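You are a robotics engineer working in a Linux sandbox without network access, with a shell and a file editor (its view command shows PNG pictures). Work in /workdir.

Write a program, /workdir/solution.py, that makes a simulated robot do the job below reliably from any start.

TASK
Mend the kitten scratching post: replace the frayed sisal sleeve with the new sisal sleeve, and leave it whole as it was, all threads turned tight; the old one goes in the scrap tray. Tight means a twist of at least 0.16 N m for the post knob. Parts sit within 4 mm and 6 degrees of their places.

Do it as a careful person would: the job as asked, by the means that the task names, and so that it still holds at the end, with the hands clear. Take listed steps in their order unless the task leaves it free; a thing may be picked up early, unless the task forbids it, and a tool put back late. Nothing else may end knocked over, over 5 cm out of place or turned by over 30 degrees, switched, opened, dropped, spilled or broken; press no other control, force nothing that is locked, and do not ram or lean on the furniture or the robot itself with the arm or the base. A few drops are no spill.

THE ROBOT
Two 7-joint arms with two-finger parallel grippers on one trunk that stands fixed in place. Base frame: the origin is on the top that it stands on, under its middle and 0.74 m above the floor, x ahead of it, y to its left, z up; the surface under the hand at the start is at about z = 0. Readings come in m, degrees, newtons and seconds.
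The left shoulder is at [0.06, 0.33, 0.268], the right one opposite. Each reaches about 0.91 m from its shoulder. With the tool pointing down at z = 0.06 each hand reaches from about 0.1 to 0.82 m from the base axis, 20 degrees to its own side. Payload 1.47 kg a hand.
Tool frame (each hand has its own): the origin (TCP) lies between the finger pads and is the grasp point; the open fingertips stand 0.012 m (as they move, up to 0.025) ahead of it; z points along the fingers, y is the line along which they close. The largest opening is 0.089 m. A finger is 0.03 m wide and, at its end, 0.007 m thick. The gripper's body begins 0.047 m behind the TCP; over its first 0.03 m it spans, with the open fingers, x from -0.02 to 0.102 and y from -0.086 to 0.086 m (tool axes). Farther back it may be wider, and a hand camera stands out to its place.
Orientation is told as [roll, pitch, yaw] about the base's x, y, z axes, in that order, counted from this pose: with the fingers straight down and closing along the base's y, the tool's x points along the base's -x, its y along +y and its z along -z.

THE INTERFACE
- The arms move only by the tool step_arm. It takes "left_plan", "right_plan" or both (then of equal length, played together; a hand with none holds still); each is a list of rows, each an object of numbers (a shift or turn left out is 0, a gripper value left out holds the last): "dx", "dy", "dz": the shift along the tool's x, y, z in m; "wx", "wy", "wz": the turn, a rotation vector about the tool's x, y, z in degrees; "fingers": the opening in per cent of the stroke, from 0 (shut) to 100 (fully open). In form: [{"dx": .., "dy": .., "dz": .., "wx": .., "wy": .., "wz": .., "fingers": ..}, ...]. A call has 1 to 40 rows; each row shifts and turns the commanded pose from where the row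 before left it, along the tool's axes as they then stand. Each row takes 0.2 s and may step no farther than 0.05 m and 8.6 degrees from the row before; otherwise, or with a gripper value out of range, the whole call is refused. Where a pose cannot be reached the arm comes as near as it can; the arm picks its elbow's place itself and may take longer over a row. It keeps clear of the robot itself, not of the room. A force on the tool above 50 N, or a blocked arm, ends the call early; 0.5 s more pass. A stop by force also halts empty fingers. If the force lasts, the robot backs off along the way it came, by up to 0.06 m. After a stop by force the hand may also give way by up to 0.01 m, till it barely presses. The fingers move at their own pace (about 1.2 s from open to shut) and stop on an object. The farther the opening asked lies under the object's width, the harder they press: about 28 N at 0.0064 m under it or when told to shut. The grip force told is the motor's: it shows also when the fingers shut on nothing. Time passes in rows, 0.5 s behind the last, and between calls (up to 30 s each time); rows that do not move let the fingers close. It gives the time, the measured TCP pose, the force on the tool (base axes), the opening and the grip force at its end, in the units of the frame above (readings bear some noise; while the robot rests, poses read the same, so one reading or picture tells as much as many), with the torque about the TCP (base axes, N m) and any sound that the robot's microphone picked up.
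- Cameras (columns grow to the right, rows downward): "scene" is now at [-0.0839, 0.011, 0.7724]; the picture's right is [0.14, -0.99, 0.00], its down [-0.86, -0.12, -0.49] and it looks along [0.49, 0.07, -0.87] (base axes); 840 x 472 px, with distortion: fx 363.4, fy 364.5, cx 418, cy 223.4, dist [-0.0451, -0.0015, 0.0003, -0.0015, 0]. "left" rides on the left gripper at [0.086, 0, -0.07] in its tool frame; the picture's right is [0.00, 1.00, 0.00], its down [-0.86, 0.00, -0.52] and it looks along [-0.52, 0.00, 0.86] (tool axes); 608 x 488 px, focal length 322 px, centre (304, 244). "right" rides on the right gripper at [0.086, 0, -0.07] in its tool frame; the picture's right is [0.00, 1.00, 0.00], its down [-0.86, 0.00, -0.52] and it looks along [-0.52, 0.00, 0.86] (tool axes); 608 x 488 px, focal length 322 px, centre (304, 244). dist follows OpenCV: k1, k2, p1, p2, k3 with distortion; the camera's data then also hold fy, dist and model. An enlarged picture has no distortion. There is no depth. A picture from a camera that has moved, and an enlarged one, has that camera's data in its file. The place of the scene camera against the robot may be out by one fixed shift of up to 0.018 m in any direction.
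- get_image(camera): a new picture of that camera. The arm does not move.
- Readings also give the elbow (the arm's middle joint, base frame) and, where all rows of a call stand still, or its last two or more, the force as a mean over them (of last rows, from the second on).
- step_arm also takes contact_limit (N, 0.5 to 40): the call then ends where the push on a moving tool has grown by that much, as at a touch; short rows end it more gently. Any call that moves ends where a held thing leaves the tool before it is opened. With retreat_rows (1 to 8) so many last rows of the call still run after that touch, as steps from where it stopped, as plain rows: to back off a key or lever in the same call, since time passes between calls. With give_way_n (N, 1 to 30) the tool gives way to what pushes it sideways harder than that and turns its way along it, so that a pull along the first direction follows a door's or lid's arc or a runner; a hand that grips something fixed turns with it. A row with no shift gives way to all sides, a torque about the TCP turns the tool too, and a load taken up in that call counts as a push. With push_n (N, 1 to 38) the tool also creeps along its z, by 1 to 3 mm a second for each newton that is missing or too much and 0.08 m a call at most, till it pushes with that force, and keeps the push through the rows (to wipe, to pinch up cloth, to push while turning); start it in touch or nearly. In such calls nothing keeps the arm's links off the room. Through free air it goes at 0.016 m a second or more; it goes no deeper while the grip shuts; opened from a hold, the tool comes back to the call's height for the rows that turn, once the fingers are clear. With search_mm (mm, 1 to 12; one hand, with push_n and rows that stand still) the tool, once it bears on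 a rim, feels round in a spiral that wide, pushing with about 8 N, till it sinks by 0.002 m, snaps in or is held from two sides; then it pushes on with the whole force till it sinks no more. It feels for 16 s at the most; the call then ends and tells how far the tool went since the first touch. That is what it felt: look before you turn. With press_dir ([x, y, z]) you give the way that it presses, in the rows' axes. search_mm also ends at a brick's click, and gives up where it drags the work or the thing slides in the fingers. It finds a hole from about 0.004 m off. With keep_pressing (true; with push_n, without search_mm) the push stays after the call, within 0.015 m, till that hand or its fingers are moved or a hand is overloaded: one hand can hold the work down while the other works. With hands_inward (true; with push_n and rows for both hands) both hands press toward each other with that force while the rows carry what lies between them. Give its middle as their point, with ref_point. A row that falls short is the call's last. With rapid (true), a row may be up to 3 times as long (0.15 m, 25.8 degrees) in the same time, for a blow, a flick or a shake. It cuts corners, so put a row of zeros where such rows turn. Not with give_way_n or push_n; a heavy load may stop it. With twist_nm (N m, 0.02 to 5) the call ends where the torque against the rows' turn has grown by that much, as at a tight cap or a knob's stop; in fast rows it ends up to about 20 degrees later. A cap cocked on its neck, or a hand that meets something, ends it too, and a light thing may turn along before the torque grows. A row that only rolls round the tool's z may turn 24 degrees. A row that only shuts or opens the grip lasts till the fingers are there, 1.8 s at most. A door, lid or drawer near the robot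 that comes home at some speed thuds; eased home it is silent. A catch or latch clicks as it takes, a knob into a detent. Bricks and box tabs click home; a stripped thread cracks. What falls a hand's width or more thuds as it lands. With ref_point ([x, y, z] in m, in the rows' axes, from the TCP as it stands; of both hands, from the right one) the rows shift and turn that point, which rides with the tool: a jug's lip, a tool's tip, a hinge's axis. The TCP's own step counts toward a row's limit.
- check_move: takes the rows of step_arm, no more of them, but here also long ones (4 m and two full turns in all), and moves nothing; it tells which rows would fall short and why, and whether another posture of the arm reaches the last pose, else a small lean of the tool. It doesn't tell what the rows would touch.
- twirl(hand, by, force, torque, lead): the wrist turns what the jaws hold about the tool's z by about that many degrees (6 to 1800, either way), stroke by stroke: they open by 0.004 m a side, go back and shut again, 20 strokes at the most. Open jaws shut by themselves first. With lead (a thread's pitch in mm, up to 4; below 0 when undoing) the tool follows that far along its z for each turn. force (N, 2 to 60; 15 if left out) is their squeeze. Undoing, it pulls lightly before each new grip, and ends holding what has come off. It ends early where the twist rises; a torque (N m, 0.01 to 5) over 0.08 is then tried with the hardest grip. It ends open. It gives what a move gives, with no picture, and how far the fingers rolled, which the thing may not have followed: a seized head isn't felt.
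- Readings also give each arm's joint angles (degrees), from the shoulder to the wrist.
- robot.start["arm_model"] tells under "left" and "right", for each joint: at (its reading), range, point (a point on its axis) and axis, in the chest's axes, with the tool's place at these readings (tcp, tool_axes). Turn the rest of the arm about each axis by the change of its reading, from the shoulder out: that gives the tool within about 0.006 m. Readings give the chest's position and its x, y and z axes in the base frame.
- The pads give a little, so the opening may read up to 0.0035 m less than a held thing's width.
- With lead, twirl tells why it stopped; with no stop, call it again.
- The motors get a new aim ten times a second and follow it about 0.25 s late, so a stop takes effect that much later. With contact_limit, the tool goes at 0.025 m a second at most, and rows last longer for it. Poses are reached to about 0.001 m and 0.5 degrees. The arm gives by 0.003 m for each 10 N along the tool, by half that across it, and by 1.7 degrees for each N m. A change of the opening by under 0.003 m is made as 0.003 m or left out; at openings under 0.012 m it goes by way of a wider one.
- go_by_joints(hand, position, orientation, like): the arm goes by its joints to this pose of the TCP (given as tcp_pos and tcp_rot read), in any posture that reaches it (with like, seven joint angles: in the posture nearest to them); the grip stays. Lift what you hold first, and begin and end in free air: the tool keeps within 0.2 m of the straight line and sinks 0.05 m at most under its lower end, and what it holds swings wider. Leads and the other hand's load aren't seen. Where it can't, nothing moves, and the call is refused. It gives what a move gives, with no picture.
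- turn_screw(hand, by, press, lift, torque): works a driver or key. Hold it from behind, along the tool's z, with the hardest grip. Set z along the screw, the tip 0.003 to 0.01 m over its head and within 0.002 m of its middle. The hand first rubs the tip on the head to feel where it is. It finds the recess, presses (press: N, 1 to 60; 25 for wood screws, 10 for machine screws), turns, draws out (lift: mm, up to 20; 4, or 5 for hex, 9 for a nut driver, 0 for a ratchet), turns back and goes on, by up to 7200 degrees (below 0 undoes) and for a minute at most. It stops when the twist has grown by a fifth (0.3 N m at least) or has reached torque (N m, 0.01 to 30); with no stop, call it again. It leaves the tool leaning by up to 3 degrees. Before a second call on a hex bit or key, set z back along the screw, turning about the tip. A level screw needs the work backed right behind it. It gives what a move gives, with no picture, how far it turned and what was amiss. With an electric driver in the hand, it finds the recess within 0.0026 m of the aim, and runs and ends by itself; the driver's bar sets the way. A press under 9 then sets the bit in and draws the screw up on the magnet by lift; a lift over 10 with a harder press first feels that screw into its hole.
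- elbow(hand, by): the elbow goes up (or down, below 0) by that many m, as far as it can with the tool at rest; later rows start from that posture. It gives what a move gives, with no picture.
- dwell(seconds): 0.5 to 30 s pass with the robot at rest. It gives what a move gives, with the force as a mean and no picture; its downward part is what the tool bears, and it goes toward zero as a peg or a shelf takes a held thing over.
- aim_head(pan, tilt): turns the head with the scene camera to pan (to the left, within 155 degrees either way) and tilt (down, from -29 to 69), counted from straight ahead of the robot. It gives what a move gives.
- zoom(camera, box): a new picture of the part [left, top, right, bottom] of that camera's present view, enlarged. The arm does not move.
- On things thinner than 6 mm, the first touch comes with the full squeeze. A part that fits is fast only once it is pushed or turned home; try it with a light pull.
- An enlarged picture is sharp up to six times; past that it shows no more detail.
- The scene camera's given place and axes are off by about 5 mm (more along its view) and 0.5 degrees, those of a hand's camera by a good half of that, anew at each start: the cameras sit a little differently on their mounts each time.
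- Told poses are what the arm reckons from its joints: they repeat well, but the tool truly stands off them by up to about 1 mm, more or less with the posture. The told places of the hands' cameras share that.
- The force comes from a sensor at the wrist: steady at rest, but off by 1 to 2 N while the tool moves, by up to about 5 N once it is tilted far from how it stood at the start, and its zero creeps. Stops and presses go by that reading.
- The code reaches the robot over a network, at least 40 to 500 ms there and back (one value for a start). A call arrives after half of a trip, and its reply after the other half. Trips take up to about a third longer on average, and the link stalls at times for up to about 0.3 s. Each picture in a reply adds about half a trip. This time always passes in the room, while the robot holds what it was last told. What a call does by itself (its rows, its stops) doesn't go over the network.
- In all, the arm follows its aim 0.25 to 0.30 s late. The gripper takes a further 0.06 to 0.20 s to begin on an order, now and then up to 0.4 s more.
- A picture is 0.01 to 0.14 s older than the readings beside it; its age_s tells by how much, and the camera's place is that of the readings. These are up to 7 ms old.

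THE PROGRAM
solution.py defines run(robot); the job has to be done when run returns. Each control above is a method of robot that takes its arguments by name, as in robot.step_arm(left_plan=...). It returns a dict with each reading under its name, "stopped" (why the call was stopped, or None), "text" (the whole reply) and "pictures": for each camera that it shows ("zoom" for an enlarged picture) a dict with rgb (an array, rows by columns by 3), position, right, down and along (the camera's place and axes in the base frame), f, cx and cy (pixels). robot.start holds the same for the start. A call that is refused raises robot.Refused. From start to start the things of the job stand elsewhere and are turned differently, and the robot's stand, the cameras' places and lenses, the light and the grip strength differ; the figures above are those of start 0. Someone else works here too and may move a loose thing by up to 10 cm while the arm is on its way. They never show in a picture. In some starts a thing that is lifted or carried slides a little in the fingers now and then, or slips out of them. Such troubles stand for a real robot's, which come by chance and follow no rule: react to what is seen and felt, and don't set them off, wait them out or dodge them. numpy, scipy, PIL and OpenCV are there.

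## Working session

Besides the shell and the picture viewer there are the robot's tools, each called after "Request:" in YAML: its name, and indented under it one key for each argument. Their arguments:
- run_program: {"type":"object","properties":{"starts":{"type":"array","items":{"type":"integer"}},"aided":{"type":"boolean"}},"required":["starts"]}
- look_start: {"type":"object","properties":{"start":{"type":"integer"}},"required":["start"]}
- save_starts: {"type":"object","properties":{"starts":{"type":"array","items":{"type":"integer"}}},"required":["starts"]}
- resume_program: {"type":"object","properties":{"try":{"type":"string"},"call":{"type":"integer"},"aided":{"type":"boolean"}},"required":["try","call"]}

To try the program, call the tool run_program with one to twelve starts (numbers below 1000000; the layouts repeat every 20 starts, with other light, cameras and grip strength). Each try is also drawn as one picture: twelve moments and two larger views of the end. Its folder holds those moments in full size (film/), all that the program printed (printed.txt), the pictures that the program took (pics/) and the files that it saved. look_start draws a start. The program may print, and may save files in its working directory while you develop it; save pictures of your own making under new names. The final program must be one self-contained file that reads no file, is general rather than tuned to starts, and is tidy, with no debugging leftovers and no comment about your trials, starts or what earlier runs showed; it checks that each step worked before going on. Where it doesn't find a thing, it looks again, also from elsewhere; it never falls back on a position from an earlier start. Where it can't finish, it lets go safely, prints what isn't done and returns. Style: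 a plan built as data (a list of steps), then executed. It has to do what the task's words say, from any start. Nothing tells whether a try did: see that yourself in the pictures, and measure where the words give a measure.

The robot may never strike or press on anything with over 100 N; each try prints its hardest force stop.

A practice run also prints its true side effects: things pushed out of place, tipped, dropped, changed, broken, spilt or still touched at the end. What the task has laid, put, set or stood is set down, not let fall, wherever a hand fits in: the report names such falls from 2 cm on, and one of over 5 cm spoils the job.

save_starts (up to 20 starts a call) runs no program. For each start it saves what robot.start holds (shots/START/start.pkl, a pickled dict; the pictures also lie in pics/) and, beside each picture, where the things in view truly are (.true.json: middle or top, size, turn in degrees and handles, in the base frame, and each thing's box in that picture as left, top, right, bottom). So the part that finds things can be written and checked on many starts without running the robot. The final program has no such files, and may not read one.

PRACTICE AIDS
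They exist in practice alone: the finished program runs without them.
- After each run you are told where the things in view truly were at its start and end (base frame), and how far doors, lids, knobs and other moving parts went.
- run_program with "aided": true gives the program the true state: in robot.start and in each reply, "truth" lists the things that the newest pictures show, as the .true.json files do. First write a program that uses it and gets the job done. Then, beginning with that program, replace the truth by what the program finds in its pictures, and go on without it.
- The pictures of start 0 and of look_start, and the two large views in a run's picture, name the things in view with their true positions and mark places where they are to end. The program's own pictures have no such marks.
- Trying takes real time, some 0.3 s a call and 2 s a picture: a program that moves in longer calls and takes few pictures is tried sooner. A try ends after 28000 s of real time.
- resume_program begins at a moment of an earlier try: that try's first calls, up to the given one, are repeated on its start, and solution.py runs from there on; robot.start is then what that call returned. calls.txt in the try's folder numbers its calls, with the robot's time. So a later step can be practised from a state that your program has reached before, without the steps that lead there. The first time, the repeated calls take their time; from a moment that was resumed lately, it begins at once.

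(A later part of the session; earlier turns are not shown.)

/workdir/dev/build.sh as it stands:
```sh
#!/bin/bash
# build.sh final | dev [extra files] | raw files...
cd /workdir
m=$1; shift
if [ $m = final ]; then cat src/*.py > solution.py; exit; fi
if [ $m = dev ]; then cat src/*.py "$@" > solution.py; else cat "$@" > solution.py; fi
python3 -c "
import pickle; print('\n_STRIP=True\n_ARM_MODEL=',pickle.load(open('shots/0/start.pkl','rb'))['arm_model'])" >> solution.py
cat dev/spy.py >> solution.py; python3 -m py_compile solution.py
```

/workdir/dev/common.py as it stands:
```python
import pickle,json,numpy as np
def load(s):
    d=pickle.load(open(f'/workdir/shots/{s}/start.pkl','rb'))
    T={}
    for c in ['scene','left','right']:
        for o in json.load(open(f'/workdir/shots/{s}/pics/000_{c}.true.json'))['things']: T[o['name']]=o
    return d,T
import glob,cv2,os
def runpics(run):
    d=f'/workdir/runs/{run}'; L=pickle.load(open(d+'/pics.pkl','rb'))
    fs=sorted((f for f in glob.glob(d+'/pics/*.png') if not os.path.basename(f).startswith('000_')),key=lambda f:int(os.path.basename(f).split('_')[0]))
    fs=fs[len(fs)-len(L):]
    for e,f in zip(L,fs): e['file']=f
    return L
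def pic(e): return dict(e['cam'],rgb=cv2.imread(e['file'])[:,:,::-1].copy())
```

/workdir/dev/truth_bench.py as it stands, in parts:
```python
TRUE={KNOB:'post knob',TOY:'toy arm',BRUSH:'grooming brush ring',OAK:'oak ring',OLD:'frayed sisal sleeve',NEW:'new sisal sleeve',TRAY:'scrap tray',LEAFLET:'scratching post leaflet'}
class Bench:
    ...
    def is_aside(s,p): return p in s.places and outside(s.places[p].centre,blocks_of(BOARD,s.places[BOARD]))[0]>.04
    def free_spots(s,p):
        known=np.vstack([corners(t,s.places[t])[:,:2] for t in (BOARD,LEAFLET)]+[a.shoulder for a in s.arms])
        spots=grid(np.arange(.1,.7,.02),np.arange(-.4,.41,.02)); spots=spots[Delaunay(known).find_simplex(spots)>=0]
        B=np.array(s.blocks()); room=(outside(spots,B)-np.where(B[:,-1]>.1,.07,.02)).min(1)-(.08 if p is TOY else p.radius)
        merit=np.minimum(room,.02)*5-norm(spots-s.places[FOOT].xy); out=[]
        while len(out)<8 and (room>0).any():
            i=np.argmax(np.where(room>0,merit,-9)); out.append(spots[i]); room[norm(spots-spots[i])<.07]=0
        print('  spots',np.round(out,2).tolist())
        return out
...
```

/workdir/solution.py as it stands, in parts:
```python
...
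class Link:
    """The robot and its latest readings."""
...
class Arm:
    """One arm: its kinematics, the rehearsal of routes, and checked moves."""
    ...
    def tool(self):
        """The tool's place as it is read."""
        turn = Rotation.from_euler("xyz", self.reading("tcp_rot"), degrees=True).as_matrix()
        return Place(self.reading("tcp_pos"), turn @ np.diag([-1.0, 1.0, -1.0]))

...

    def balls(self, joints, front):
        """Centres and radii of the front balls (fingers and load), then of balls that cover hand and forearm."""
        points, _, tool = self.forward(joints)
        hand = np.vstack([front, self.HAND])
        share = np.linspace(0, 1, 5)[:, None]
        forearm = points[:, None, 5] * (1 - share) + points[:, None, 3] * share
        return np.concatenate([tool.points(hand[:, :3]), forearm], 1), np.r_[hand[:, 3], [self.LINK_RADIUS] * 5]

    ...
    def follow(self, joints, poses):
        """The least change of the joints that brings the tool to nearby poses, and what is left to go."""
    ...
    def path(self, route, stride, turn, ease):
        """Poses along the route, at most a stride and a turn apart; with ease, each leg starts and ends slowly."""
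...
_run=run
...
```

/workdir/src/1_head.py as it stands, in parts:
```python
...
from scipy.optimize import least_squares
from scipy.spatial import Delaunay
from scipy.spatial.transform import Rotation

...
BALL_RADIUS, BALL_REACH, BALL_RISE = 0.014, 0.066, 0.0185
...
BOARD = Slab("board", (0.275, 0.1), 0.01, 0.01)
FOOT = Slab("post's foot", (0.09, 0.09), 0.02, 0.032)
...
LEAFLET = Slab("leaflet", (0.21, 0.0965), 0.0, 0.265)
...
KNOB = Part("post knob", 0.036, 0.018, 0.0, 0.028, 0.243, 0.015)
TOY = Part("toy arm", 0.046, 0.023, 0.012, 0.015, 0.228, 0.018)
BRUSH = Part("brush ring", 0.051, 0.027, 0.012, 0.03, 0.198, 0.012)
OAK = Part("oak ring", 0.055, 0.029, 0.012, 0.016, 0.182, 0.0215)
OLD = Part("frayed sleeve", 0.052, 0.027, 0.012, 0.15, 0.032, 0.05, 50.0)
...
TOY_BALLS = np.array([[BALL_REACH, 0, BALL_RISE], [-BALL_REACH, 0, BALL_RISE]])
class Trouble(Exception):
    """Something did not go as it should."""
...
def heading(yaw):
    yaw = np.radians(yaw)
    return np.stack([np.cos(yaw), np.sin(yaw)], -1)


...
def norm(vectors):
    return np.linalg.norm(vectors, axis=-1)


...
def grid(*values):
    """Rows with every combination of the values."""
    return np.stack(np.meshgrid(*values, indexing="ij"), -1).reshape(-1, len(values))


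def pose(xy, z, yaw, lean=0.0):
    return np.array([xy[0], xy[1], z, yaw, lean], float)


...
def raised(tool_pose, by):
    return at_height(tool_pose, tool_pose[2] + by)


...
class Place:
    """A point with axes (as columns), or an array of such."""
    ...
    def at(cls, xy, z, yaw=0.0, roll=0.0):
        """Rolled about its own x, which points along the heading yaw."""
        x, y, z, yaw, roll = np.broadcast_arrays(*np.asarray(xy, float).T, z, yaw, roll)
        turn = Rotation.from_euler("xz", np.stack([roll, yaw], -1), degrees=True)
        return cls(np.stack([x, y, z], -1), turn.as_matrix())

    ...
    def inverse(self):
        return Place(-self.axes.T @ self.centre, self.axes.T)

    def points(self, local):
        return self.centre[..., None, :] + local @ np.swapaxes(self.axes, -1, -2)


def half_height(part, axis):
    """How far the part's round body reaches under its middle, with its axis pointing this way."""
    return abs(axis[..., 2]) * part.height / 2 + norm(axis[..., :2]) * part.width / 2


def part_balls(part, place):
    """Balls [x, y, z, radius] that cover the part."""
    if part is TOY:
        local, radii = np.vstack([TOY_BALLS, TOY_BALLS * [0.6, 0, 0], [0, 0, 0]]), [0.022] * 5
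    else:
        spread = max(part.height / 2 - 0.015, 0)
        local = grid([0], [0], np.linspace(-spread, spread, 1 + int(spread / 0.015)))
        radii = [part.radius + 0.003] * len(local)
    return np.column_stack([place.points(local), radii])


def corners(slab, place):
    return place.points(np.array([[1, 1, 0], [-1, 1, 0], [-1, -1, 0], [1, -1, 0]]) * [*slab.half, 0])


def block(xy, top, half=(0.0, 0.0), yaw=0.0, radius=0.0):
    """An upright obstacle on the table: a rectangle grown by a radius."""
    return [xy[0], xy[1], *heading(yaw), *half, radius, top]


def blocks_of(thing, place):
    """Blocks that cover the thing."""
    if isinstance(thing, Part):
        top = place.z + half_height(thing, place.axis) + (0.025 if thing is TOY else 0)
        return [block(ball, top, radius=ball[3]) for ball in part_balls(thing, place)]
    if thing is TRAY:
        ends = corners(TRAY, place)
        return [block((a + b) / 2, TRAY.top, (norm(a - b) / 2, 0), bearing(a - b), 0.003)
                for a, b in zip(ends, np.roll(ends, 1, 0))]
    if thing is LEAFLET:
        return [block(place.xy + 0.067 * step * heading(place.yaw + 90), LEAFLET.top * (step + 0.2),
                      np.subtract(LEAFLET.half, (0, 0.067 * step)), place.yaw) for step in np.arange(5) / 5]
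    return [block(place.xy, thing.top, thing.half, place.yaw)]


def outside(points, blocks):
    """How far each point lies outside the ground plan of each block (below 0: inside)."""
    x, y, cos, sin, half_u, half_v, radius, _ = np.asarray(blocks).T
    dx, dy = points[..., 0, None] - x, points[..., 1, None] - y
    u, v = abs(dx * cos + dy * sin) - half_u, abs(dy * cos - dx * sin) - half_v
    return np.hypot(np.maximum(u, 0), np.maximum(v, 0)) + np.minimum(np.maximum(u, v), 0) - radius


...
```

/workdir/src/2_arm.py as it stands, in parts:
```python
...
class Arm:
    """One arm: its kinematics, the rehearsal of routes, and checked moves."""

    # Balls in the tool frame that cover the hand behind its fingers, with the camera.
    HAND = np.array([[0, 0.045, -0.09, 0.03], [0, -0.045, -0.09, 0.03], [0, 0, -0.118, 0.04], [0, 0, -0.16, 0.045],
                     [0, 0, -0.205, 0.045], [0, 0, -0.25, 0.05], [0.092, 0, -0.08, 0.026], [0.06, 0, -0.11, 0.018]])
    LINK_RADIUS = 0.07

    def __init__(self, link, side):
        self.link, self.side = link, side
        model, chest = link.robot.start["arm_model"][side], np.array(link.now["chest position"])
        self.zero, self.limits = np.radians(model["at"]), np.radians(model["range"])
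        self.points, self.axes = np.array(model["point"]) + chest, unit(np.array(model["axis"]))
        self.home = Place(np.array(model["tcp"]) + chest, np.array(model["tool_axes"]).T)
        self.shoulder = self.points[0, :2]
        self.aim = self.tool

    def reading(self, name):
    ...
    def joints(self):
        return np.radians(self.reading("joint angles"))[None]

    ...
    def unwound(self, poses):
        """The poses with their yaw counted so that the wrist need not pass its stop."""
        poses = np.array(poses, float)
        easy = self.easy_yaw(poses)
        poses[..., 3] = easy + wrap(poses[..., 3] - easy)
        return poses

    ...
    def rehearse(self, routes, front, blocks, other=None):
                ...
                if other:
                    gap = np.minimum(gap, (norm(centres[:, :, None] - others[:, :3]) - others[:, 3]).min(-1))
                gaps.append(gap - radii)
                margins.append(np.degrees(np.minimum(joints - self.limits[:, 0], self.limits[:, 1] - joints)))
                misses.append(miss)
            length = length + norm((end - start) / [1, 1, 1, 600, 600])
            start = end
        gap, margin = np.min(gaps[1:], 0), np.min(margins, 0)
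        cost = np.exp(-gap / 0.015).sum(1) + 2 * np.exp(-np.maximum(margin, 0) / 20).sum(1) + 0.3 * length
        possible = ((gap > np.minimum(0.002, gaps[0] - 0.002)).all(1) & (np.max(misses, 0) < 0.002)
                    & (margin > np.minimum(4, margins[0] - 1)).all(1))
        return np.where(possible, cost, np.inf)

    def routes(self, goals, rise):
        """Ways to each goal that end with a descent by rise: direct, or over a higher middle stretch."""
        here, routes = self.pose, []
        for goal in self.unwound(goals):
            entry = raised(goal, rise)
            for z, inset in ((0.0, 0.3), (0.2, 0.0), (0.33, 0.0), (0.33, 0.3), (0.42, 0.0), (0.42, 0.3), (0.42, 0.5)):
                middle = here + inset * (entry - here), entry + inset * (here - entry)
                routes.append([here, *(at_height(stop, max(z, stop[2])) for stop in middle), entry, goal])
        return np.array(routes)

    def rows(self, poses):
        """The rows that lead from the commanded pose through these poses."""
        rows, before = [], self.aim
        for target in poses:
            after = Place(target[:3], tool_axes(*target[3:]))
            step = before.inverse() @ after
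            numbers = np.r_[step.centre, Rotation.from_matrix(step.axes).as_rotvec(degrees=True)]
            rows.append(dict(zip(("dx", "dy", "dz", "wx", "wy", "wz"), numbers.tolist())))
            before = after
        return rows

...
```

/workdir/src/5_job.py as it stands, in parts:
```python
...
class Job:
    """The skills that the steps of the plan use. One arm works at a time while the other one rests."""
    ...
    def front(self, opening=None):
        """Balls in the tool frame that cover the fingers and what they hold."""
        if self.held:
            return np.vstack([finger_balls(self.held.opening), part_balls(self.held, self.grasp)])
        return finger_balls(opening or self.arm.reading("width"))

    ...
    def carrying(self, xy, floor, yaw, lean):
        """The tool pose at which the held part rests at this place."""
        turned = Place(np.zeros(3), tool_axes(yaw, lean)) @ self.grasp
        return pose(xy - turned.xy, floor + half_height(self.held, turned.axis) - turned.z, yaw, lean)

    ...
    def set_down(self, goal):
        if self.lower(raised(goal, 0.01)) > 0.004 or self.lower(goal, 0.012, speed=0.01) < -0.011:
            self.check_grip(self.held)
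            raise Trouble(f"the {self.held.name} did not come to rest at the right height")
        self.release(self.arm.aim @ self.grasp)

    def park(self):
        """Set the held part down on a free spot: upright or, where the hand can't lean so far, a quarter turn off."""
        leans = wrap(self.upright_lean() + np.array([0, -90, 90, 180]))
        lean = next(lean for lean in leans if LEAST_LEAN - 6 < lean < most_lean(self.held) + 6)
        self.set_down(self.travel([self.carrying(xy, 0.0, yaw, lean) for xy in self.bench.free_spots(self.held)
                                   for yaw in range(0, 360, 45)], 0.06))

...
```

```bash
cd /workdir && python3 - <<'E'
import re
def sub(f,a,b):
    s=open(f).read(); assert s.count(a)==1,(f,a,s.count(a)); open(f,'w').write(s.replace(a,b))
f='src/1_head.py'
sub(f,'from scipy.spatial import Delaunay\n','')
sub(f,'''def half_height(''','''    def balls(self, local):
        """Balls [x, y, z, radius] given in these axes."""
        return np.column_stack([self.points(local[:, :3]), local[:, 3]])


def half_height(''')
sub(f,'''-1, -2)


    def balls''','''-1, -2)

    def balls''')
s=open(f).read(); a=s.index('def part_balls'); b=s.index('def corners')
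s=s[:a]+'''def part_balls(part):
    """Balls [x, y, z, radius] that cover the part, in its own axes."""
    if part is TOY:
        return np.insert(np.vstack([TOY_BALLS, TOY_BALLS * [0.5, 0, 0], [0, 0, 0]]), 3, 0.022, 1)
    spread = max(part.height / 2 - 0.015, 0)
    return grid([0], [0], np.linspace(-spread, spread, 1 + int(spread / 0.015)), [part.radius + 0.003])


'''+s[b:]; open(f,'w').write(s)
sub(f,'part_balls(thing, place)','place.balls(part_balls(thing))')
f='src/5_job.py'
sub(f,'part_balls(self.held, self.grasp)','self.grasp.balls(part_balls(self.held))')
sub(f,'''        self.set_down(self.travel([self.carrying(xy, 0.0, yaw, lean) for xy in self.bench.free_spots(self.held)
                                   for yaw in range(0, 360, 45)], 0.06))''','''        spots = self.bench.free_spots(self.held)
        self.set_down(self.travel([self.carrying(spot[:2], 0.0, spot[2], lean) for spot in spots], 0.06))''')
f='dev/truth_bench.py'
s=open(f).read(); a=s.index('    def free_spots'); b=s.index('_att=')
s=s[:a]+'''    def free_spots(self, part):
        """Rows [x, y, yaw] at which the part has room on the bare table, not far from the post."""
        on_table = np.vstack([corners(slab, self.places[slab])[:, :2] for slab in (BOARD, LEAFLET) if slab in self.places]
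                             + [arm.shoulder for arm in self.arms])
        low, high = on_table.min(0), on_table.max(0)
        spots = grid(np.arange(low[0], high[0], 0.02), np.arange(low[1], high[1], 0.02), np.arange(0, 360, 45))
        balls, blocks = part_balls(part), np.array(self.blocks())
        centres = Place.at(spots[:, :2], 0.0, spots[:, 2]).points(balls[:, :3])
        room = (outside(centres, blocks) - np.where(blocks[:, -1] > 0.1, 0.07, 0.02)).min((1, 2)) - balls[0, 3]
        merit = 5 * np.minimum(room, 0.02) - norm(spots[:, :2] - self.places[FOOT].xy)
        left = (room > 0) & ((centres[..., :2] >= low) & (centres[..., :2] <= high)).all((1, 2))
        chosen = []
        while len(chosen) < 60 and left.any():
            apart = norm(spots[:, :2] - spots[left][np.argmax(merit[left]), :2])
            chosen += list(spots[left & (apart == 0)])
            left &= apart > 0.07
        if not chosen:
            raise Trouble(f"there is no room for the {part.name}")
        print('  spots',np.unique(np.round(chosen,2)[:,:2],axis=0).tolist())
        return chosen
'''+s[b:]; open(f,'w').write(s)
E
cat > dev/ed.py <<'E'
def sub(f,a,b):
    f='/workdir/'+f; s=open(f).read(); assert s.count(a)==1,(f,a,s.count(a)); open(f,'w').write(s.replace(a,b))
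def between(f,a,b,new):
    f='/workdir/'+f; s=open(f).read(); i=s.index(a); j=s.index(b,i+1) if b else len(s); open(f,'w').write(s[:i]+new+s[j:])
E
dev/build.sh dev dev/truth_bench.py && cat > dev/fake.py <<'E'
# crude kinematic stand-in for the robot, to shake out coding errors and route planning
import sys; sys.path.insert(0,'/workdir/dev'); sys.path.insert(0,'/workdir')
from common import *
import solution as S
from solution import *
class Fake:
    class Refused(Exception): pass
    def __init__(s,st):
        s.start,s.T=load(st); s.now=dict(s.start); t=s.T['toy arm']; c=np.array(t['centre'][:2]); s.post=c
        s.T.setdefault('scrap tray',dict(centre=[*(c+.198*heading(t['yaw'])),.026],yaw=t['yaw']))
        s.T.setdefault('scratching post leaflet',dict(centre=[*(c+.27*heading(t['yaw']+90)),.026],yaw=t['yaw']))
        s.T.setdefault('new sisal sleeve',dict(centre=[*(c-.17*heading(t['yaw'])),.085],yaw=t['yaw'],tilt=0))
        for p in (KNOB,BRUSH,OAK,OLD): s.T.setdefault(TRUE[p],dict(centre=[*c,p.seat+p.height/2],yaw=t['yaw'],tilt=0))
        s.link=Link(s); s.link.now=s.now; s.A={h:Arm(s.link,h) for h in('left','right')}; s.held=None; s.n=0
    def get_image(s,camera,**k): return {'pictures':s.start['pictures']}
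    zoom=get_image
    def check_move(s,**k): return {'text':'ok'}
    def grab(s,h):
        a=s.A[h]
        p=min((p for p in TRUE if isinstance(p,Part)),key=lambda p:abs(norm(np.array(s.T[TRUE[p]]['centre'])-a.tool.centre)-p.grip))
        s.held=(p,a.tool.inverse()@Place.at(s.T[TRUE[p]]['centre'][:2],s.T[TRUE[p]]['centre'][2],s.T[TRUE[p]]['yaw'])); s.now[h+'_width']=p.width; s.now[h+'_grasp_force']=25
    def twirl(s,hand,by,**k):
        if by<0: s.grab(hand)
        else: s.held=None
        return dict(s.now,stopped='come off, rose to the torque')
    def step_arm(s,contact_limit=None,**k):
        (h,rows),=k.items(); h=h[:-5]; a=s.A[h]
        for r in rows:
            if 'fingers' in r:
                w=r['fingers']*.00089
                if len(r)==1 and w<s.now[h+'_width']: s.grab(h)
                else: s.now[h+'_width']=w; s.held=None; s.now[h+'_grasp_force']=0
            g=lambda *n:np.array([r.get(x,0) for x in n],float)
            t=a.tool@Place(g('dx','dy','dz'),Rotation.from_rotvec(g('wx','wy','wz'),degrees=True).as_matrix())
            s.now[h+'_tcp_pos']=t.centre; s.now[h+'_tcp_rot']=Rotation.from_matrix(t.axes@np.diag([-1,1,-1])).as_euler('xyz',degrees=True)
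            a.aim=t; q,m=a.follow(a.joints,a.pose[None]); s.now[h+'_joint angles']=np.degrees(q[0]); s.now['t']=round(s.now['t']+.2,1)
            if s.held:
                p,gr=s.held; q=t@gr; s.T[TRUE[p]]=dict(centre=list(q.centre),yaw=q.yaw,tilt=0)
                fl=p.seat+(.007 if p is KNOB else 0) if norm(q.xy-s.post)<.01 else .014 if p is OLD else 0
                if contact_limit and q.z-half_height(p,q.axis)<fl: return dict(s.now,stopped='as was asked')
        return dict(s.now,stopped=None)
if __name__=='__main__':
    import io,contextlib,time
    tr=Job.travel
    def travel(s,*a,**k):
        g=tr(s,*a,**k); print('  go',s.arm.side[0],np.round(g,2).tolist()); return g
    Job.travel=travel
    for st in map(int,sys.argv[2:]):
        b=io.StringIO(); t0=time.time(); f=Fake(st)
        try:
            with contextlib.redirect_stdout(b): S._run(f)
        finally: print(st,'\n'.join(l for l in b.getvalue().split('\n') if l and (sys.argv[1]=='v' and not l.startswith(('  inh','  spo')) or not l.startswith(('  ','==')))),f.now['t'],round(time.time()-t0))
E
python3 dev/fake.py v 1
```

```text
1 == find the post, the tray and the leaflet 0.0
  go r [0.3, -0.62, 0.48, 130.0, 0.0]
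  go l [0.3, 0.62, 0.48, 230.0, 0.0]
== measure the post and the cameras 13.8
  go l [0.29, 0.07, 0.44, 41.5, 0.0]
  go l [0.29, 0.07, 0.33, 41.5, 0.0]
  go l [0.29, 0.07, 0.33, 221.5, 0.0]
  go l [0.29, 0.07, 0.44, 221.5, 0.0]
  go l [0.3, 0.62, 0.48, 230.0, 0.0]
  go r [0.29, 0.07, 0.44, 150.1, 0.0]
  go r [0.29, 0.07, 0.33, 150.1, 0.0]
  go r [0.29, 0.07, 0.33, 330.1, 0.0]
  go r [0.29, 0.07, 0.44, 330.1, 0.0]
== find the new sleeve 44.8
== unscrew the post knob and lay it aside 44.8
  go r [0.29, 0.07, 0.27, 270.0, 0.0]
  go r [0.44, -0.27, 0.03, 135.0, 0.0]
== lay the toy arm aside 60.6
  go r [0.29, 0.07, 0.27, 270.0, 0.0]
  go r [0.58, -0.31, 0.03, 180.0, 0.0]
== lay the brush ring aside 80.0
  go r [0.29, 0.07, 0.22, 234.0, 0.0]
  go r [0.62, -0.21, 0.03, 90.0, 0.0]
== lay the oak ring aside 101.0
  go r [0.29, 0.07, 0.21, 126.0, 0.0]
  go r [0.12, 0.13, 0.03, 360.0, 0.0]
== lay the frayed sleeve in the scrap tray 122.6
  go r [0.3, -0.62, 0.48, 130.0, 0.0]
  go l [0.29, 0.07, 0.16, 198.0, 50.0]
lay the frayed sleeve in the scrap tray: the left arm has no clear way
== let go safely 145.0
  go l [0.28, -0.29, 0.12, 225.0, 50.0]
== lay the frayed sleeve in the scrap tray 154.4
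  go l [0.28, -0.29, 0.13, 225.0, 50.0]
lay the frayed sleeve in the scrap tray: the left arm has no clear way
== let go safely 160.0
  go l [0.28, -0.29, 0.12, 225.0, 50.0]
== lay the frayed sleeve in the scrap tray 165.0
  go l [0.28, -0.29, 0.13, 225.0, 50.0]
lay the frayed sleeve in the scrap tray: the left arm has no clear way
== let go safely 170.6
  go l [0.28, -0.29, 0.12, 225.0, 50.0]
== lay the frayed sleeve in the scrap tray 175.6
  go l [0.28, -0.29, 0.13, 225.0, 50.0]
lay the frayed sleeve in the scrap tray: the left arm has no clear way
== let go safely 181.2
  go l [0.28, -0.29, 0.12, 225.0, 50.0]
== lay the frayed sleeve in the scrap tray 186.2
  go l [0.28, -0.29, 0.13, 225.0, 50.0]
lay the frayed sleeve in the scrap tray: the left arm has no clear way
== let go safely 191.8
  go l [0.28, -0.29, 0.12, 225.0, 50.0]
== take the hands clear 197.0
  go l [0.3, 0.62, 0.48, 230.0, 0.0]
Not done: lay the frayed sleeve in the scrap tray; put the new sleeve on; put the oak ring back; put the brush ring back; put the toy arm back; screw the post knob on tight; take the hands clear 203.0 27
```

```bash
cd /workdir && python3 - <<'E'
import sys; sys.path.insert(0,'dev')
from ed import *
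sub('src/1_head.py','part.height / 2 - 0.015, 0)','part.height / 2 - 0.023, 0)')
sub('dev/truth_bench.py','> 0.1, 0.07, 0.02)','> 0.1, 0.055, 0.01)')
sub('dev/truth_bench.py','5 * np.minimum(room, 0.02)','5 * np.minimum(room, 0.015)')
sub('dev/truth_bench.py','len(chosen) < 60','len(chosen) < 48')
sub('src/2_arm.py','+ 0.3 * length','+ length')
E
dev/build.sh dev dev/truth_bench.py && (python3 dev/fake.py v 1 9 | tr -d '\n' | sed 's/== /\n/g; s/\.0\([],]\)/\1/g' & python3 dev/fake.py q 0 2 3 4 > /tmp/o2; wait; echo; cat /tmp/o2)
```

```text
1 
find the post, the tray and the leaflet 0.0  go r [0.3, -0.62, 0.48, 130, 0]  go l [0.3, 0.62, 0.48, 230, 0]
measure the post and the cameras 13.8  go l [0.29, 0.07, 0.44, 41.5, 0]  go l [0.29, 0.07, 0.33, 41.5, 0]  go l [0.29, 0.07, 0.33, 221.5, 0]  go l [0.29, 0.07, 0.44, 221.5, 0]  go l [0.3, 0.62, 0.48, 230, 0]  go r [0.29, 0.07, 0.44, 150.1, 0]  go r [0.29, 0.07, 0.33, 150.1, 0]  go r [0.29, 0.07, 0.33, 330.1, 0]  go r [0.29, 0.07, 0.44, 330.1, 0]
find the new sleeve 44.4
unscrew the post knob and lay it aside 44.4  go r [0.29, 0.07, 0.27, 270, 0]  go r [0.14, 0.15, 0.03, 360, 0]
lay the toy arm aside 59.4  go r [0.29, 0.07, 0.27, 270, 0]  go r [0.58, -0.29, 0.03, 180, 0]
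lay the brush ring aside 77.8  go r [0.29, 0.07, 0.22, 234, 0]  go r [0.44, 0.19, 0.03, 360, 0]
lay the oak ring aside 96.8  go r [0.29, 0.07, 0.21, 342, 0]  go r [0.46, -0.19, 0.03, 180, 0]
lay the frayed sleeve in the scrap tray 117.8  go r [0.29, 0.07, 0.16, 126, 50]  go r [0.34, -0.13, 0.04, 360, -40]
put the new sleeve on 146.4  go r [0.3, -0.62, 0.48, 130, 0]  go l [0.25, 0.26, 0.14, 156, 50]  go l [0.29, 0.07, 0.16, 198, 50]
put the oak ring back 179.4  go l [0.46, -0.19, 0.03, 180, 0]  go l [0.29, 0.07, 0.21, 162, -0]
put the brush ring back 200.4  go l [0.44, 0.19, 0.03, 36, 0]  go l [0.29, 0.07, 0.23, 18, -0]
put the toy arm back 221.0  go l [0.3, 0.62, 0.48, 230, 0]  go r [0.58, -0.29, 0.03, 180, 0]  go r [0.29, 0.07, 0.25, 90, -0]
screw the post knob on tight 247.8  go r [0.3, -0.62, 0.48, 130, 0]  go l [0.14, 0.14, 0.03, 90, 25]  go l [0.14, 0.14, 0.03, 90, 25]  go l [0.3, 0.62, 0.48, 230, 0]  go r [0.14, 0.15, 0.03, 360, 0]screw the post knob on tight: the right arm has no clear way
let go safely 289.2  go r [0.06, 0.15, 0.03, 360, 0]
screw the post knob on tight 295.8  go r [0.06, 0.15, 0.03, 360, 0]screw the post knob on tight: the right arm has no clear way
let go safely 301.4  go r [0.06, 0.15, 0.03, 360, 0]
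screw the post knob on tight 307.2  go r [0.06, 0.15, 0.03, 360, 0]screw the post knob on tight: the right arm has no clear way
let go safely 312.8  go r [0.06, 0.15, 0.03, 360, 0]
screw the post knob on tight 318.6  go r [0.06, 0.15, 0.03, 360, 0]screw the post knob on tight: the right arm has no clear way
let go safely 324.2  go r [0.06, 0.15, 0.03, 360, 0]
screw the post knob on tight 330.0  go r [0.06, 0.15, 0.03, 360, 0]screw the post knob on tight: the right arm has no clear way
let go safely 335.6  go r [0.06, 0.15, 0.03, 360, 0]
take the hands clear 341.2  go r [0.3, -0.62, 0.48, 130, 0]Not done: screw the post knob on tight; take the hands clear 348.6 269 
find the post, the tray and the leaflet 0.0  go r [0.3, -0.62, 0.48, 130, 0]  go l [0.3, 0.62, 0.48, 230, 0]
measure the post and the cameras 14.2  go l [0.47, 0.01, 0.44, 52.03, 0]  go l [0.47, 0.01, 0.33, 52.03, 0]  go l [0.47, 0.01, 0.33, 232.03, 0]  go l [0.47, 0.01, 0.44, 232.03, 0]  go l [0.3, 0.62, 0.48, 230, 0]  go r [0.47, 0.01, 0.44, 129.65, 0]  go r [0.47, 0.01, 0.33, 129.65, 0]  go r [0.47, 0.01, 0.33, 309.65, 0]  go r [0.47, 0.01, 0.44, 309.65, 0]
find the new sleeve 44.6
unscrew the post knob and lay it aside 44.6  go r [0.47, 0.01, 0.27, 180, 0]  go r [0.56, -0.15, 0.03, 270, 0]
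lay the toy arm aside 64.2  go r [0.47, 0.01, 0.27, 180, 0]  go r [0.36, 0.23, 0.03, 180, 0]
lay the brush ring aside 81.6  go r [0.47, 0.01, 0.22, 180, 0]  go r [0.4, -0.15, 0.03, 270, 0]
lay the oak ring aside 100.8  go r [0.47, 0.01, 0.21, 252, 0]  go r [0.48, 0.17, 0.03, 270, 0]
lay the frayed sleeve in the scrap tray 118.0  go r [0.47, 0.01, 0.16, 324, 50]  go r [0.27, -0.04, 0.04, 270, -40]
put the new sleeve on 142.4  go r [0.3, -0.62, 0.48, 130, 0]  go l [0.63, -0.02, 0.14, 277, 50]  go l [0.47, 0.01, 0.16, 252, 50]
put the oak ring back 175.4  go l [0.48, 0.17, 0.03, 270, 0]  go l [0.47, 0.01, 0.21, 216, -0]
put the brush ring back 196.4  go l [0.4, -0.15, 0.03, 270, 0]  go l [0.47, 0.01, 0.23, 252, -0]
put the toy arm back 216.4  go l [0.36, 0.23, 0.03, 180, 0]  go l [0.47, 0.01, 0.25, 180, -0]
screw the post knob on tight 236.0  go l [0.3, 0.62, 0.48, 230, 0]  go r [0.56, -0.15, 0.03, 270, 0]screw the post knob on tight: the right arm has no clear way
let go safely 251.2  go r [0.56, -0.15, 0.03, 270, 0]
screw the post knob on tight 256.8  go r [0.56, -0.15, 0.03, 270, 0]screw the post knob on tight: the right arm has no clear way
let go safely 262.4  go r [0.56, -0.15, 0.03, 270, 0]
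screw the post knob on tight 268.0  go r [0.56, -0.15, 0.03, 270, 0]screw the post knob on tight: the right arm has no clear way
let go safely 273.6  go r [0.56, -0.15, 0.03, 270, 0]
screw the post knob on tight 279.2  go r [0.56, -0.15, 0.03, 270, 0]screw the post knob on tight: the right arm has no clear way
let go safely 284.8  go r [0.56, -0.15, 0.03, 270, 0]
screw the post knob on tight 290.4  go r [0.56, -0.15, 0.03, 270, 0]screw the post knob on tight: the right arm has no clear way
let go safely 296.0  go r [0.56, -0.15, 0.03, 270, 0]
take the hands clear 301.6  go r [0.3, -0.62, 0.48, 130, 0]Not done: screw the post knob on tight; take the hands clear 307.2 21
0 screw the post knob on tight: the right arm has no clear way
screw the post knob on tight: the right arm has no clear way
screw the post knob on tight: the right arm has no clear way
screw the post knob on tight: the right arm has no clear way
screw the post knob on tight: the right arm has no clear way
Not done: screw the post knob on tight; take the hands clear 312.4 23
2 screw the post knob on tight: the right arm has no clear way
screw the post knob on tight: the right arm has no clear way
screw the post knob on tight: the right arm has no clear way
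screw the post knob on tight: the right arm has no clear way
screw the post knob on tight: the right arm has no clear way
Not done: screw the post knob on tight; take the hands clear 317.4 22
3 screw the post knob on tight: the right arm has no clear way
screw the post knob on tight: the right arm has no clear way
screw the post knob on tight: the right arm has no clear way
screw the post knob on tight: the right arm has no clear way
screw the post knob on tight: the right arm has no clear way
take the hands clear: the right arm has no clear way
Not done: screw the post knob on tight; take the hands clear 308.2 21
4 lay the frayed sleeve in the scrap tray: the right arm has no clear way
lay the frayed sleeve in the scrap tray: the right arm has no clear way
lay the frayed sleeve in the scrap tray: the right arm has no clear way
lay the frayed sleeve in the scrap tray: the right arm has no clear way
lay the frayed sleeve in the scrap tray: the right arm has no clear way
Not done: lay the frayed sleeve in the scrap tray; put the new sleeve on; put the oak ring back; put the brush ring back; put the toy arm back; screw the post knob on tight; take the hands clear 186.2 16
```

```bash
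cd /workdir && python3 - <<'E'
import sys; sys.path.insert(0,'dev')
from ed import *
sub('src/1_head.py','''        return np.insert(np.vstack([TOY_BALLS, TOY_BALLS * [0.5, 0, 0], [0, 0, 0]]), 3, 0.022, 1)''','''        ends = np.vstack([TOY_BALLS, TOY_BALLS * [1, 0, 0], TOY_BALLS * [0.6, 0, 0]])
        return np.vstack([np.insert(ends, 3, BALL_RADIUS + 0.001, 1), [0, 0, 0, part.radius]])''')
sub('src/1_head.py','''        top = place.z + half_height(thing, place.axis) + (0.025 if thing is TOY else 0)
        return [block(ball, top, radius=ball[3]) for ball in place.balls(part_balls(thing))]''','''        return [block((x, y), z + radius, radius=radius) for x, y, z, radius in place.balls(part_balls(thing))]''')
between('src/2_arm.py','    def routes(','    def rows(','''    def routes(self, goals, rise):
        """Ways to each goal that end with a descent by rise: direct, or by a stretch that is higher and farther out."""
        here, routes = self.pose, []
        for goal in self.unwound(goals):
            entry = raised(goal, rise)
            for least_x, least_z, inset in self.DETOURS:
                middle = np.array([here + inset * (entry - here), entry + inset * (here - entry)])
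                middle[:, [0, 2]] = np.maximum(middle[:, [0, 2]], [least_x, least_z])
                routes.append([here, *middle, entry, goal])
        return np.array(routes)

''')
sub('src/2_arm.py','''    LINK_RADIUS = 0.07
''','''    LINK_RADIUS = 0.07
    # The least x and z of a route's middle stretch, and the share of the way before and after that stretch.
    DETOURS = [(-1, 0, 0.3), (-1, 0.2, 0), (-1, 0.33, 0), (-1, 0.42, 0), (0.25, 0.33, 0.3), (0.3, 0.45, 0.2)]
''')
between('dev/truth_bench.py','        room = (outside','        left = ','''        gaps = outside(centres, blocks) - balls[:, 3, None]
        room, elbow_room = gaps.min((1, 2)), gaps[..., blocks[:, -1] > 0.12].min((1, 2))
        merit = 4 * np.minimum(room, 0.025) + 3 * np.minimum(elbow_room, 0.12) - norm(spots[:, :2] - self.places[FOOT].xy)
''')
sub('dev/truth_bench.py','(room > 0) &','(room > 0.01) & (elbow_room > 0.05) &')
sub('dev/truth_bench.py','len(chosen) < 48','len(chosen) < 32')
E
dev/build.sh dev dev/truth_bench.py && (python3 dev/fake.py v 4 | tr -d '\n' | sed 's/== /\n/g; s/\.0\([],]\)/\1/g' | head -12; python3 dev/fake.py q 0 1 2 3 5 6 7 8 9 > /tmp/o1 & python3 dev/fake.py q 10 11 12 13 14 15 16 17 18 19 > /tmp/o2; wait; echo; cat /tmp/o1 /tmp/o2 | uniq | cut -c1-150)
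```

```text
4 
find the post, the tray and the leaflet 0.0  go r [0.3, -0.62, 0.48, 130, 0]  go l [0.3, 0.62, 0.48, 230, 0]
measure the post and the cameras 13.8  go l [0.29, 0.07, 0.44, 41.51, 0]  go l [0.29, 0.07, 0.33, 41.51, 0]  go l [0.29, 0.07, 0.33, 221.51, 0]  go l [0.29, 0.07, 0.44, 221.51, 0]  go l [0.3, 0.62, 0.48, 230, 0]  go r [0.29, 0.07, 0.44, 150.12, 0]  go r [0.29, 0.07, 0.33, 150.12, 0]  go r [0.29, 0.07, 0.33, 330.12, 0]  go r [0.29, 0.07, 0.44, 330.12, 0]
find the new sleeve 45.6
unscrew the post knob and lay it aside 45.6  go r [0.29, 0.07, 0.27, 270, 0]  go r [0.12, 0.11, 0.03, 360, 0]
lay the toy arm aside 60.6  go r [0.29, 0.07, 0.27, 270, 0]  go r [0.58, -0.29, 0.03, 180, 0]
lay the brush ring aside 81.8  go r [0.29, 0.07, 0.22, 198, 0]  go r [0.38, -0.27, 0.03, 90, 0]
lay the oak ring aside 102.2  go r [0.29, 0.07, 0.21, 126, 0]  go r [0.14, 0.03, 0.03, 315, 0]
lay the frayed sleeve in the scrap tray 122.6  go r [0.3, -0.62, 0.48, 130, 0]  go l [0.29, 0.07, 0.16, 198, 50]  go l [0.24, -0.13, 0.04, 180, -40]
put the new sleeve on 154.4  go l [0.3, 0.62, 0.48, 230, 0]  go r [0.22, 0.28, 0.14, 169, 50]  go r [0.29, 0.07, 0.16, 162, 50]
put the oak ring back 189.2  go r [0.14, 0.03, 0.03, 171, 0]  go r [0.29, 0.07, 0.21, 198, -0]
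put the brush ring back 209.4  go r [0.38, -0.27, 0.03, 126, 0]  go r [0.29, 0.07, 0.23, 162, -0]

0 The scratching post is mended. 276.2 11
1 put the brush ring back: the brush ring does not come to sit well in the fingers
put the brush ring back: the brush ring does not come to sit well in the fingers
Not done: put the brush ring back; put the toy arm back; screw the post knob on tight; take the hands clear 439.6 75
2 lay the oak ring aside: the right arm has no clear way
lay the oak ring aside: the right arm has no clear way
take the hands clear: the right arm has no clear way
Not done: lay the oak ring aside; lay the frayed sleeve in the scrap tray; put the new sleeve on; put the oak ring back; put the brush ring back; put 
3 The scratching post is mended. 291.0 15
5 The scratching post is mended. 285.8 10
6 lay the toy arm aside: the right arm has no clear way
lay the toy arm aside: the right arm has no clear way
take the hands clear: the right arm has no clear way
Not done: lay the toy arm aside; lay the brush ring aside; lay the oak ring aside; lay the frayed sleeve in the scrap tray; put the new sleeve on; put
7 The scratching post is mended. 277.6 10
8 The scratching post is mended. 282.0 11
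9 lay the oak ring aside: the right arm has no clear way
let go safely: the right arm has no clear way
lay the oak ring aside: the right arm has no clear way
let go safely: the right arm has no clear way
lay the oak ring aside: the right arm has no clear way
let go safely: the right arm has no clear way
lay the oak ring aside: the right arm has no clear way
let go safely: the right arm has no clear way
lay the oak ring aside: the right arm has no clear way
let go safely: the right arm has no clear way
Not done: lay the oak ring aside; lay the frayed sleeve in the scrap tray; put the new sleeve on; put the oak ring back; put the brush ring back; put 
10 The scratching post is mended. 277.4 11
11 The scratching post is mended. 288.0 12
12 lay the toy arm aside: the right arm has no clear way
lay the toy arm aside: the right arm has no clear way
take the hands clear: the right arm has no clear way
Not done: lay the toy arm aside; lay the brush ring aside; lay the oak ring aside; lay the frayed sleeve in the scrap tray; put the new sleeve on; put
13 The scratching post is mended. 278.0 12
14 put the oak ring back: the right arm has no clear way
let go safely: the right arm has no clear way
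put the oak ring back: the right arm has no clear way
let go safely: the right arm has no clear way
put the oak ring back: the right arm has no clear way
let go safely: the right arm has no clear way
put the oak ring back: the right arm has no clear way
let go safely: the right arm has no clear way
put the oak ring back: the right arm has no clear way
let go safely: the right arm has no clear way
take the hands clear: the right arm has no clear way
Not done: put the oak ring back; put the brush ring back; put the toy arm back; screw the post knob on tight; take the hands clear 200.2 15
15 The scratching post is mended. 283.2 12
16 The scratching post is mended. 277.2 11
17 The scratching post is mended. 279.0 12
18 The scratching post is mended. 278.2 12
19 lay the frayed sleeve in the scrap tray: the right arm has no clear way
lay the frayed sleeve in the scrap tray: the right arm has no clear way
Not done: lay the frayed sleeve in the scrap tray; put the new sleeve on; put the oak ring back; put the brush ring back; put the toy arm back; screw 
```

```bash
cd /workdir && cat > dev/why.py <<'E'
# dev: explain why no route was found
import sys as _sys
_reh=Arm.rehearse
def _rehearse(self,routes,front,blocks,other=None):
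    L={}
    def prof(fr,ev,arg):
        if ev=='return' and fr.f_code is _reh.__code__: L.update(fr.f_locals)
    c=_reh(self,routes,front,blocks,other)
    if other and not np.isfinite(c).any():
        _sys.setprofile(prof); _reh(self,routes,front,blocks,other); _sys.setprofile(None)
        g=L['gap']-np.minimum(.002,L['gaps'][0]-.002); m=L['margin']-np.minimum(4,L['margins'][0]-1); ms=np.max(L['misses'],0)
        bad=np.maximum(-g.min(1),0)*1000+np.maximum(-m.min(1),0)+ms*1000
        print('  NOROUTE',self.side,np.round(self.pose,2),'q',np.round(np.degrees(self.joints[0])),'nfront',len(front))
        for i in np.argsort(bad)[:2]: print('    ',np.round(routes[i,-1],2),'var',i%len(self.DETOURS),'ball',g[i].argmin(),round(g[i].min(),4),'joint',m[i].argmin()+1,round(m[i].min()),'miss',round(ms[i],4))
    return c
Arm.rehearse=_rehearse
E
dev/build.sh dev dev/truth_bench.py dev/why.py; for s in 2 6 9 14 19 1; do echo S$s; python3 dev/fake.py v $s | grep -m1 -B3 -A2 NOROUTE; done
```

```text
S2
  go r [0.29, 0.02, 0.22, 198.0, 0.0]
  go r [0.08, 0.13, 0.03, 180.0, 0.0]
== lay the oak ring aside 98.4
  NOROUTE right [8.0e-02 1.3e-01 8.0e-02 1.8e+02 0.0e+00] q [ 30.  23.  58. 129. -29.  43. 108.] nfront 9
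     [  0.25  -0.66   0.48 120.     0.  ] var 4 ball 17 0.0022 joint 4 37 miss 0.0078
     [  0.25  -0.66   0.48 120.     0.  ] var 5 ball 18 0.0055 joint 4 45 miss 0.0099
S6
  go l [0.29, 0.07, 0.33, 221.5, 0.0]
  go l [0.29, 0.07, 0.44, 221.5, 0.0]
  go l [0.3, 0.62, 0.48, 230.0, 0.0]
  NOROUTE right [  0.3   -0.62   0.48 130.     0.  ] q [-24. -13. -21.  87.  -5. 105.   4.] nfront 9
     [2.900e-01 7.000e-02 4.400e-01 1.501e+02 0.000e+00] var 5 ball 19 0.1004 joint 6 66 miss 0.0041
     [2.900e-01 7.000e-02 4.400e-01 1.501e+02 0.000e+00] var 0 ball 19 0.0967 joint 6 66 miss 0.0052
S9
  go r [0.42, -0.15, 0.03, 270.0, 0.0]
== lay the oak ring aside 103.6
  go r [0.47, 0.01, 0.21, 252.0, 0.0]
  NOROUTE right [ 4.70e-01  1.00e-02  2.50e-01  2.52e+02 -0.00e+00] q [  6.  14.  38.  99.  -9.  71. -26.] nfront 10
     [5.6e-01 1.7e-01 3.0e-02 1.8e+02 0.0e+00] var 1 ball 9 -0.0004 joint 4 12 miss 0.0072
     [5.60e-01 1.70e-01 3.00e-02 1.35e+02 0.00e+00] var 1 ball 9 -0.0004 joint 4 -6 miss 0.0067
S14
  go r [0.29, 0.02, 0.16, 126.0, 50.0]
== put the oak ring back 190.0
  go r [0.3, 0.35, 0.03, 162.0, 0.0]
  NOROUTE right [ 3.00e-01  3.50e-01  1.10e-01  1.62e+02 -0.00e+00] q [ 65.  74.  30.  22. -29.  87.  94.] nfront 10
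     [ 2.90e-01  2.00e-02  2.10e-01  1.98e+02 -0.00e+00] var 4 ball 22 0.0006 joint 4 -83 miss 0.0023
     [ 2.90e-01  2.00e-02  2.10e-01  2.34e+02 -0.00e+00] var 4 ball 22 0.0103 joint 4 -84 miss 0.0024
S19
  go r [0.44, 0.21, 0.03, 360.0, 0.0]
== lay the frayed sleeve in the scrap tray 121.2
  go r [0.29, 0.07, 0.16, 306.0, 50.0]
  NOROUTE right [2.90e-01 7.00e-02 1.90e-01 3.06e+02 5.00e+01] q [ 41.  35.  48.  95. -51. 108. -27.] nfront 13
     [ 3.40e-01 -1.40e-01  4.00e-02  3.48e+02 -4.00e+01] var 4 ball 6 -0.0037 joint 7 13 miss 0.0
     [ 3.40e-01 -1.40e-01  4.00e-02  3.48e+02 -4.00e+01] var 0 ball 6 -0.0037 joint 7 16 miss 0.0
S1
```

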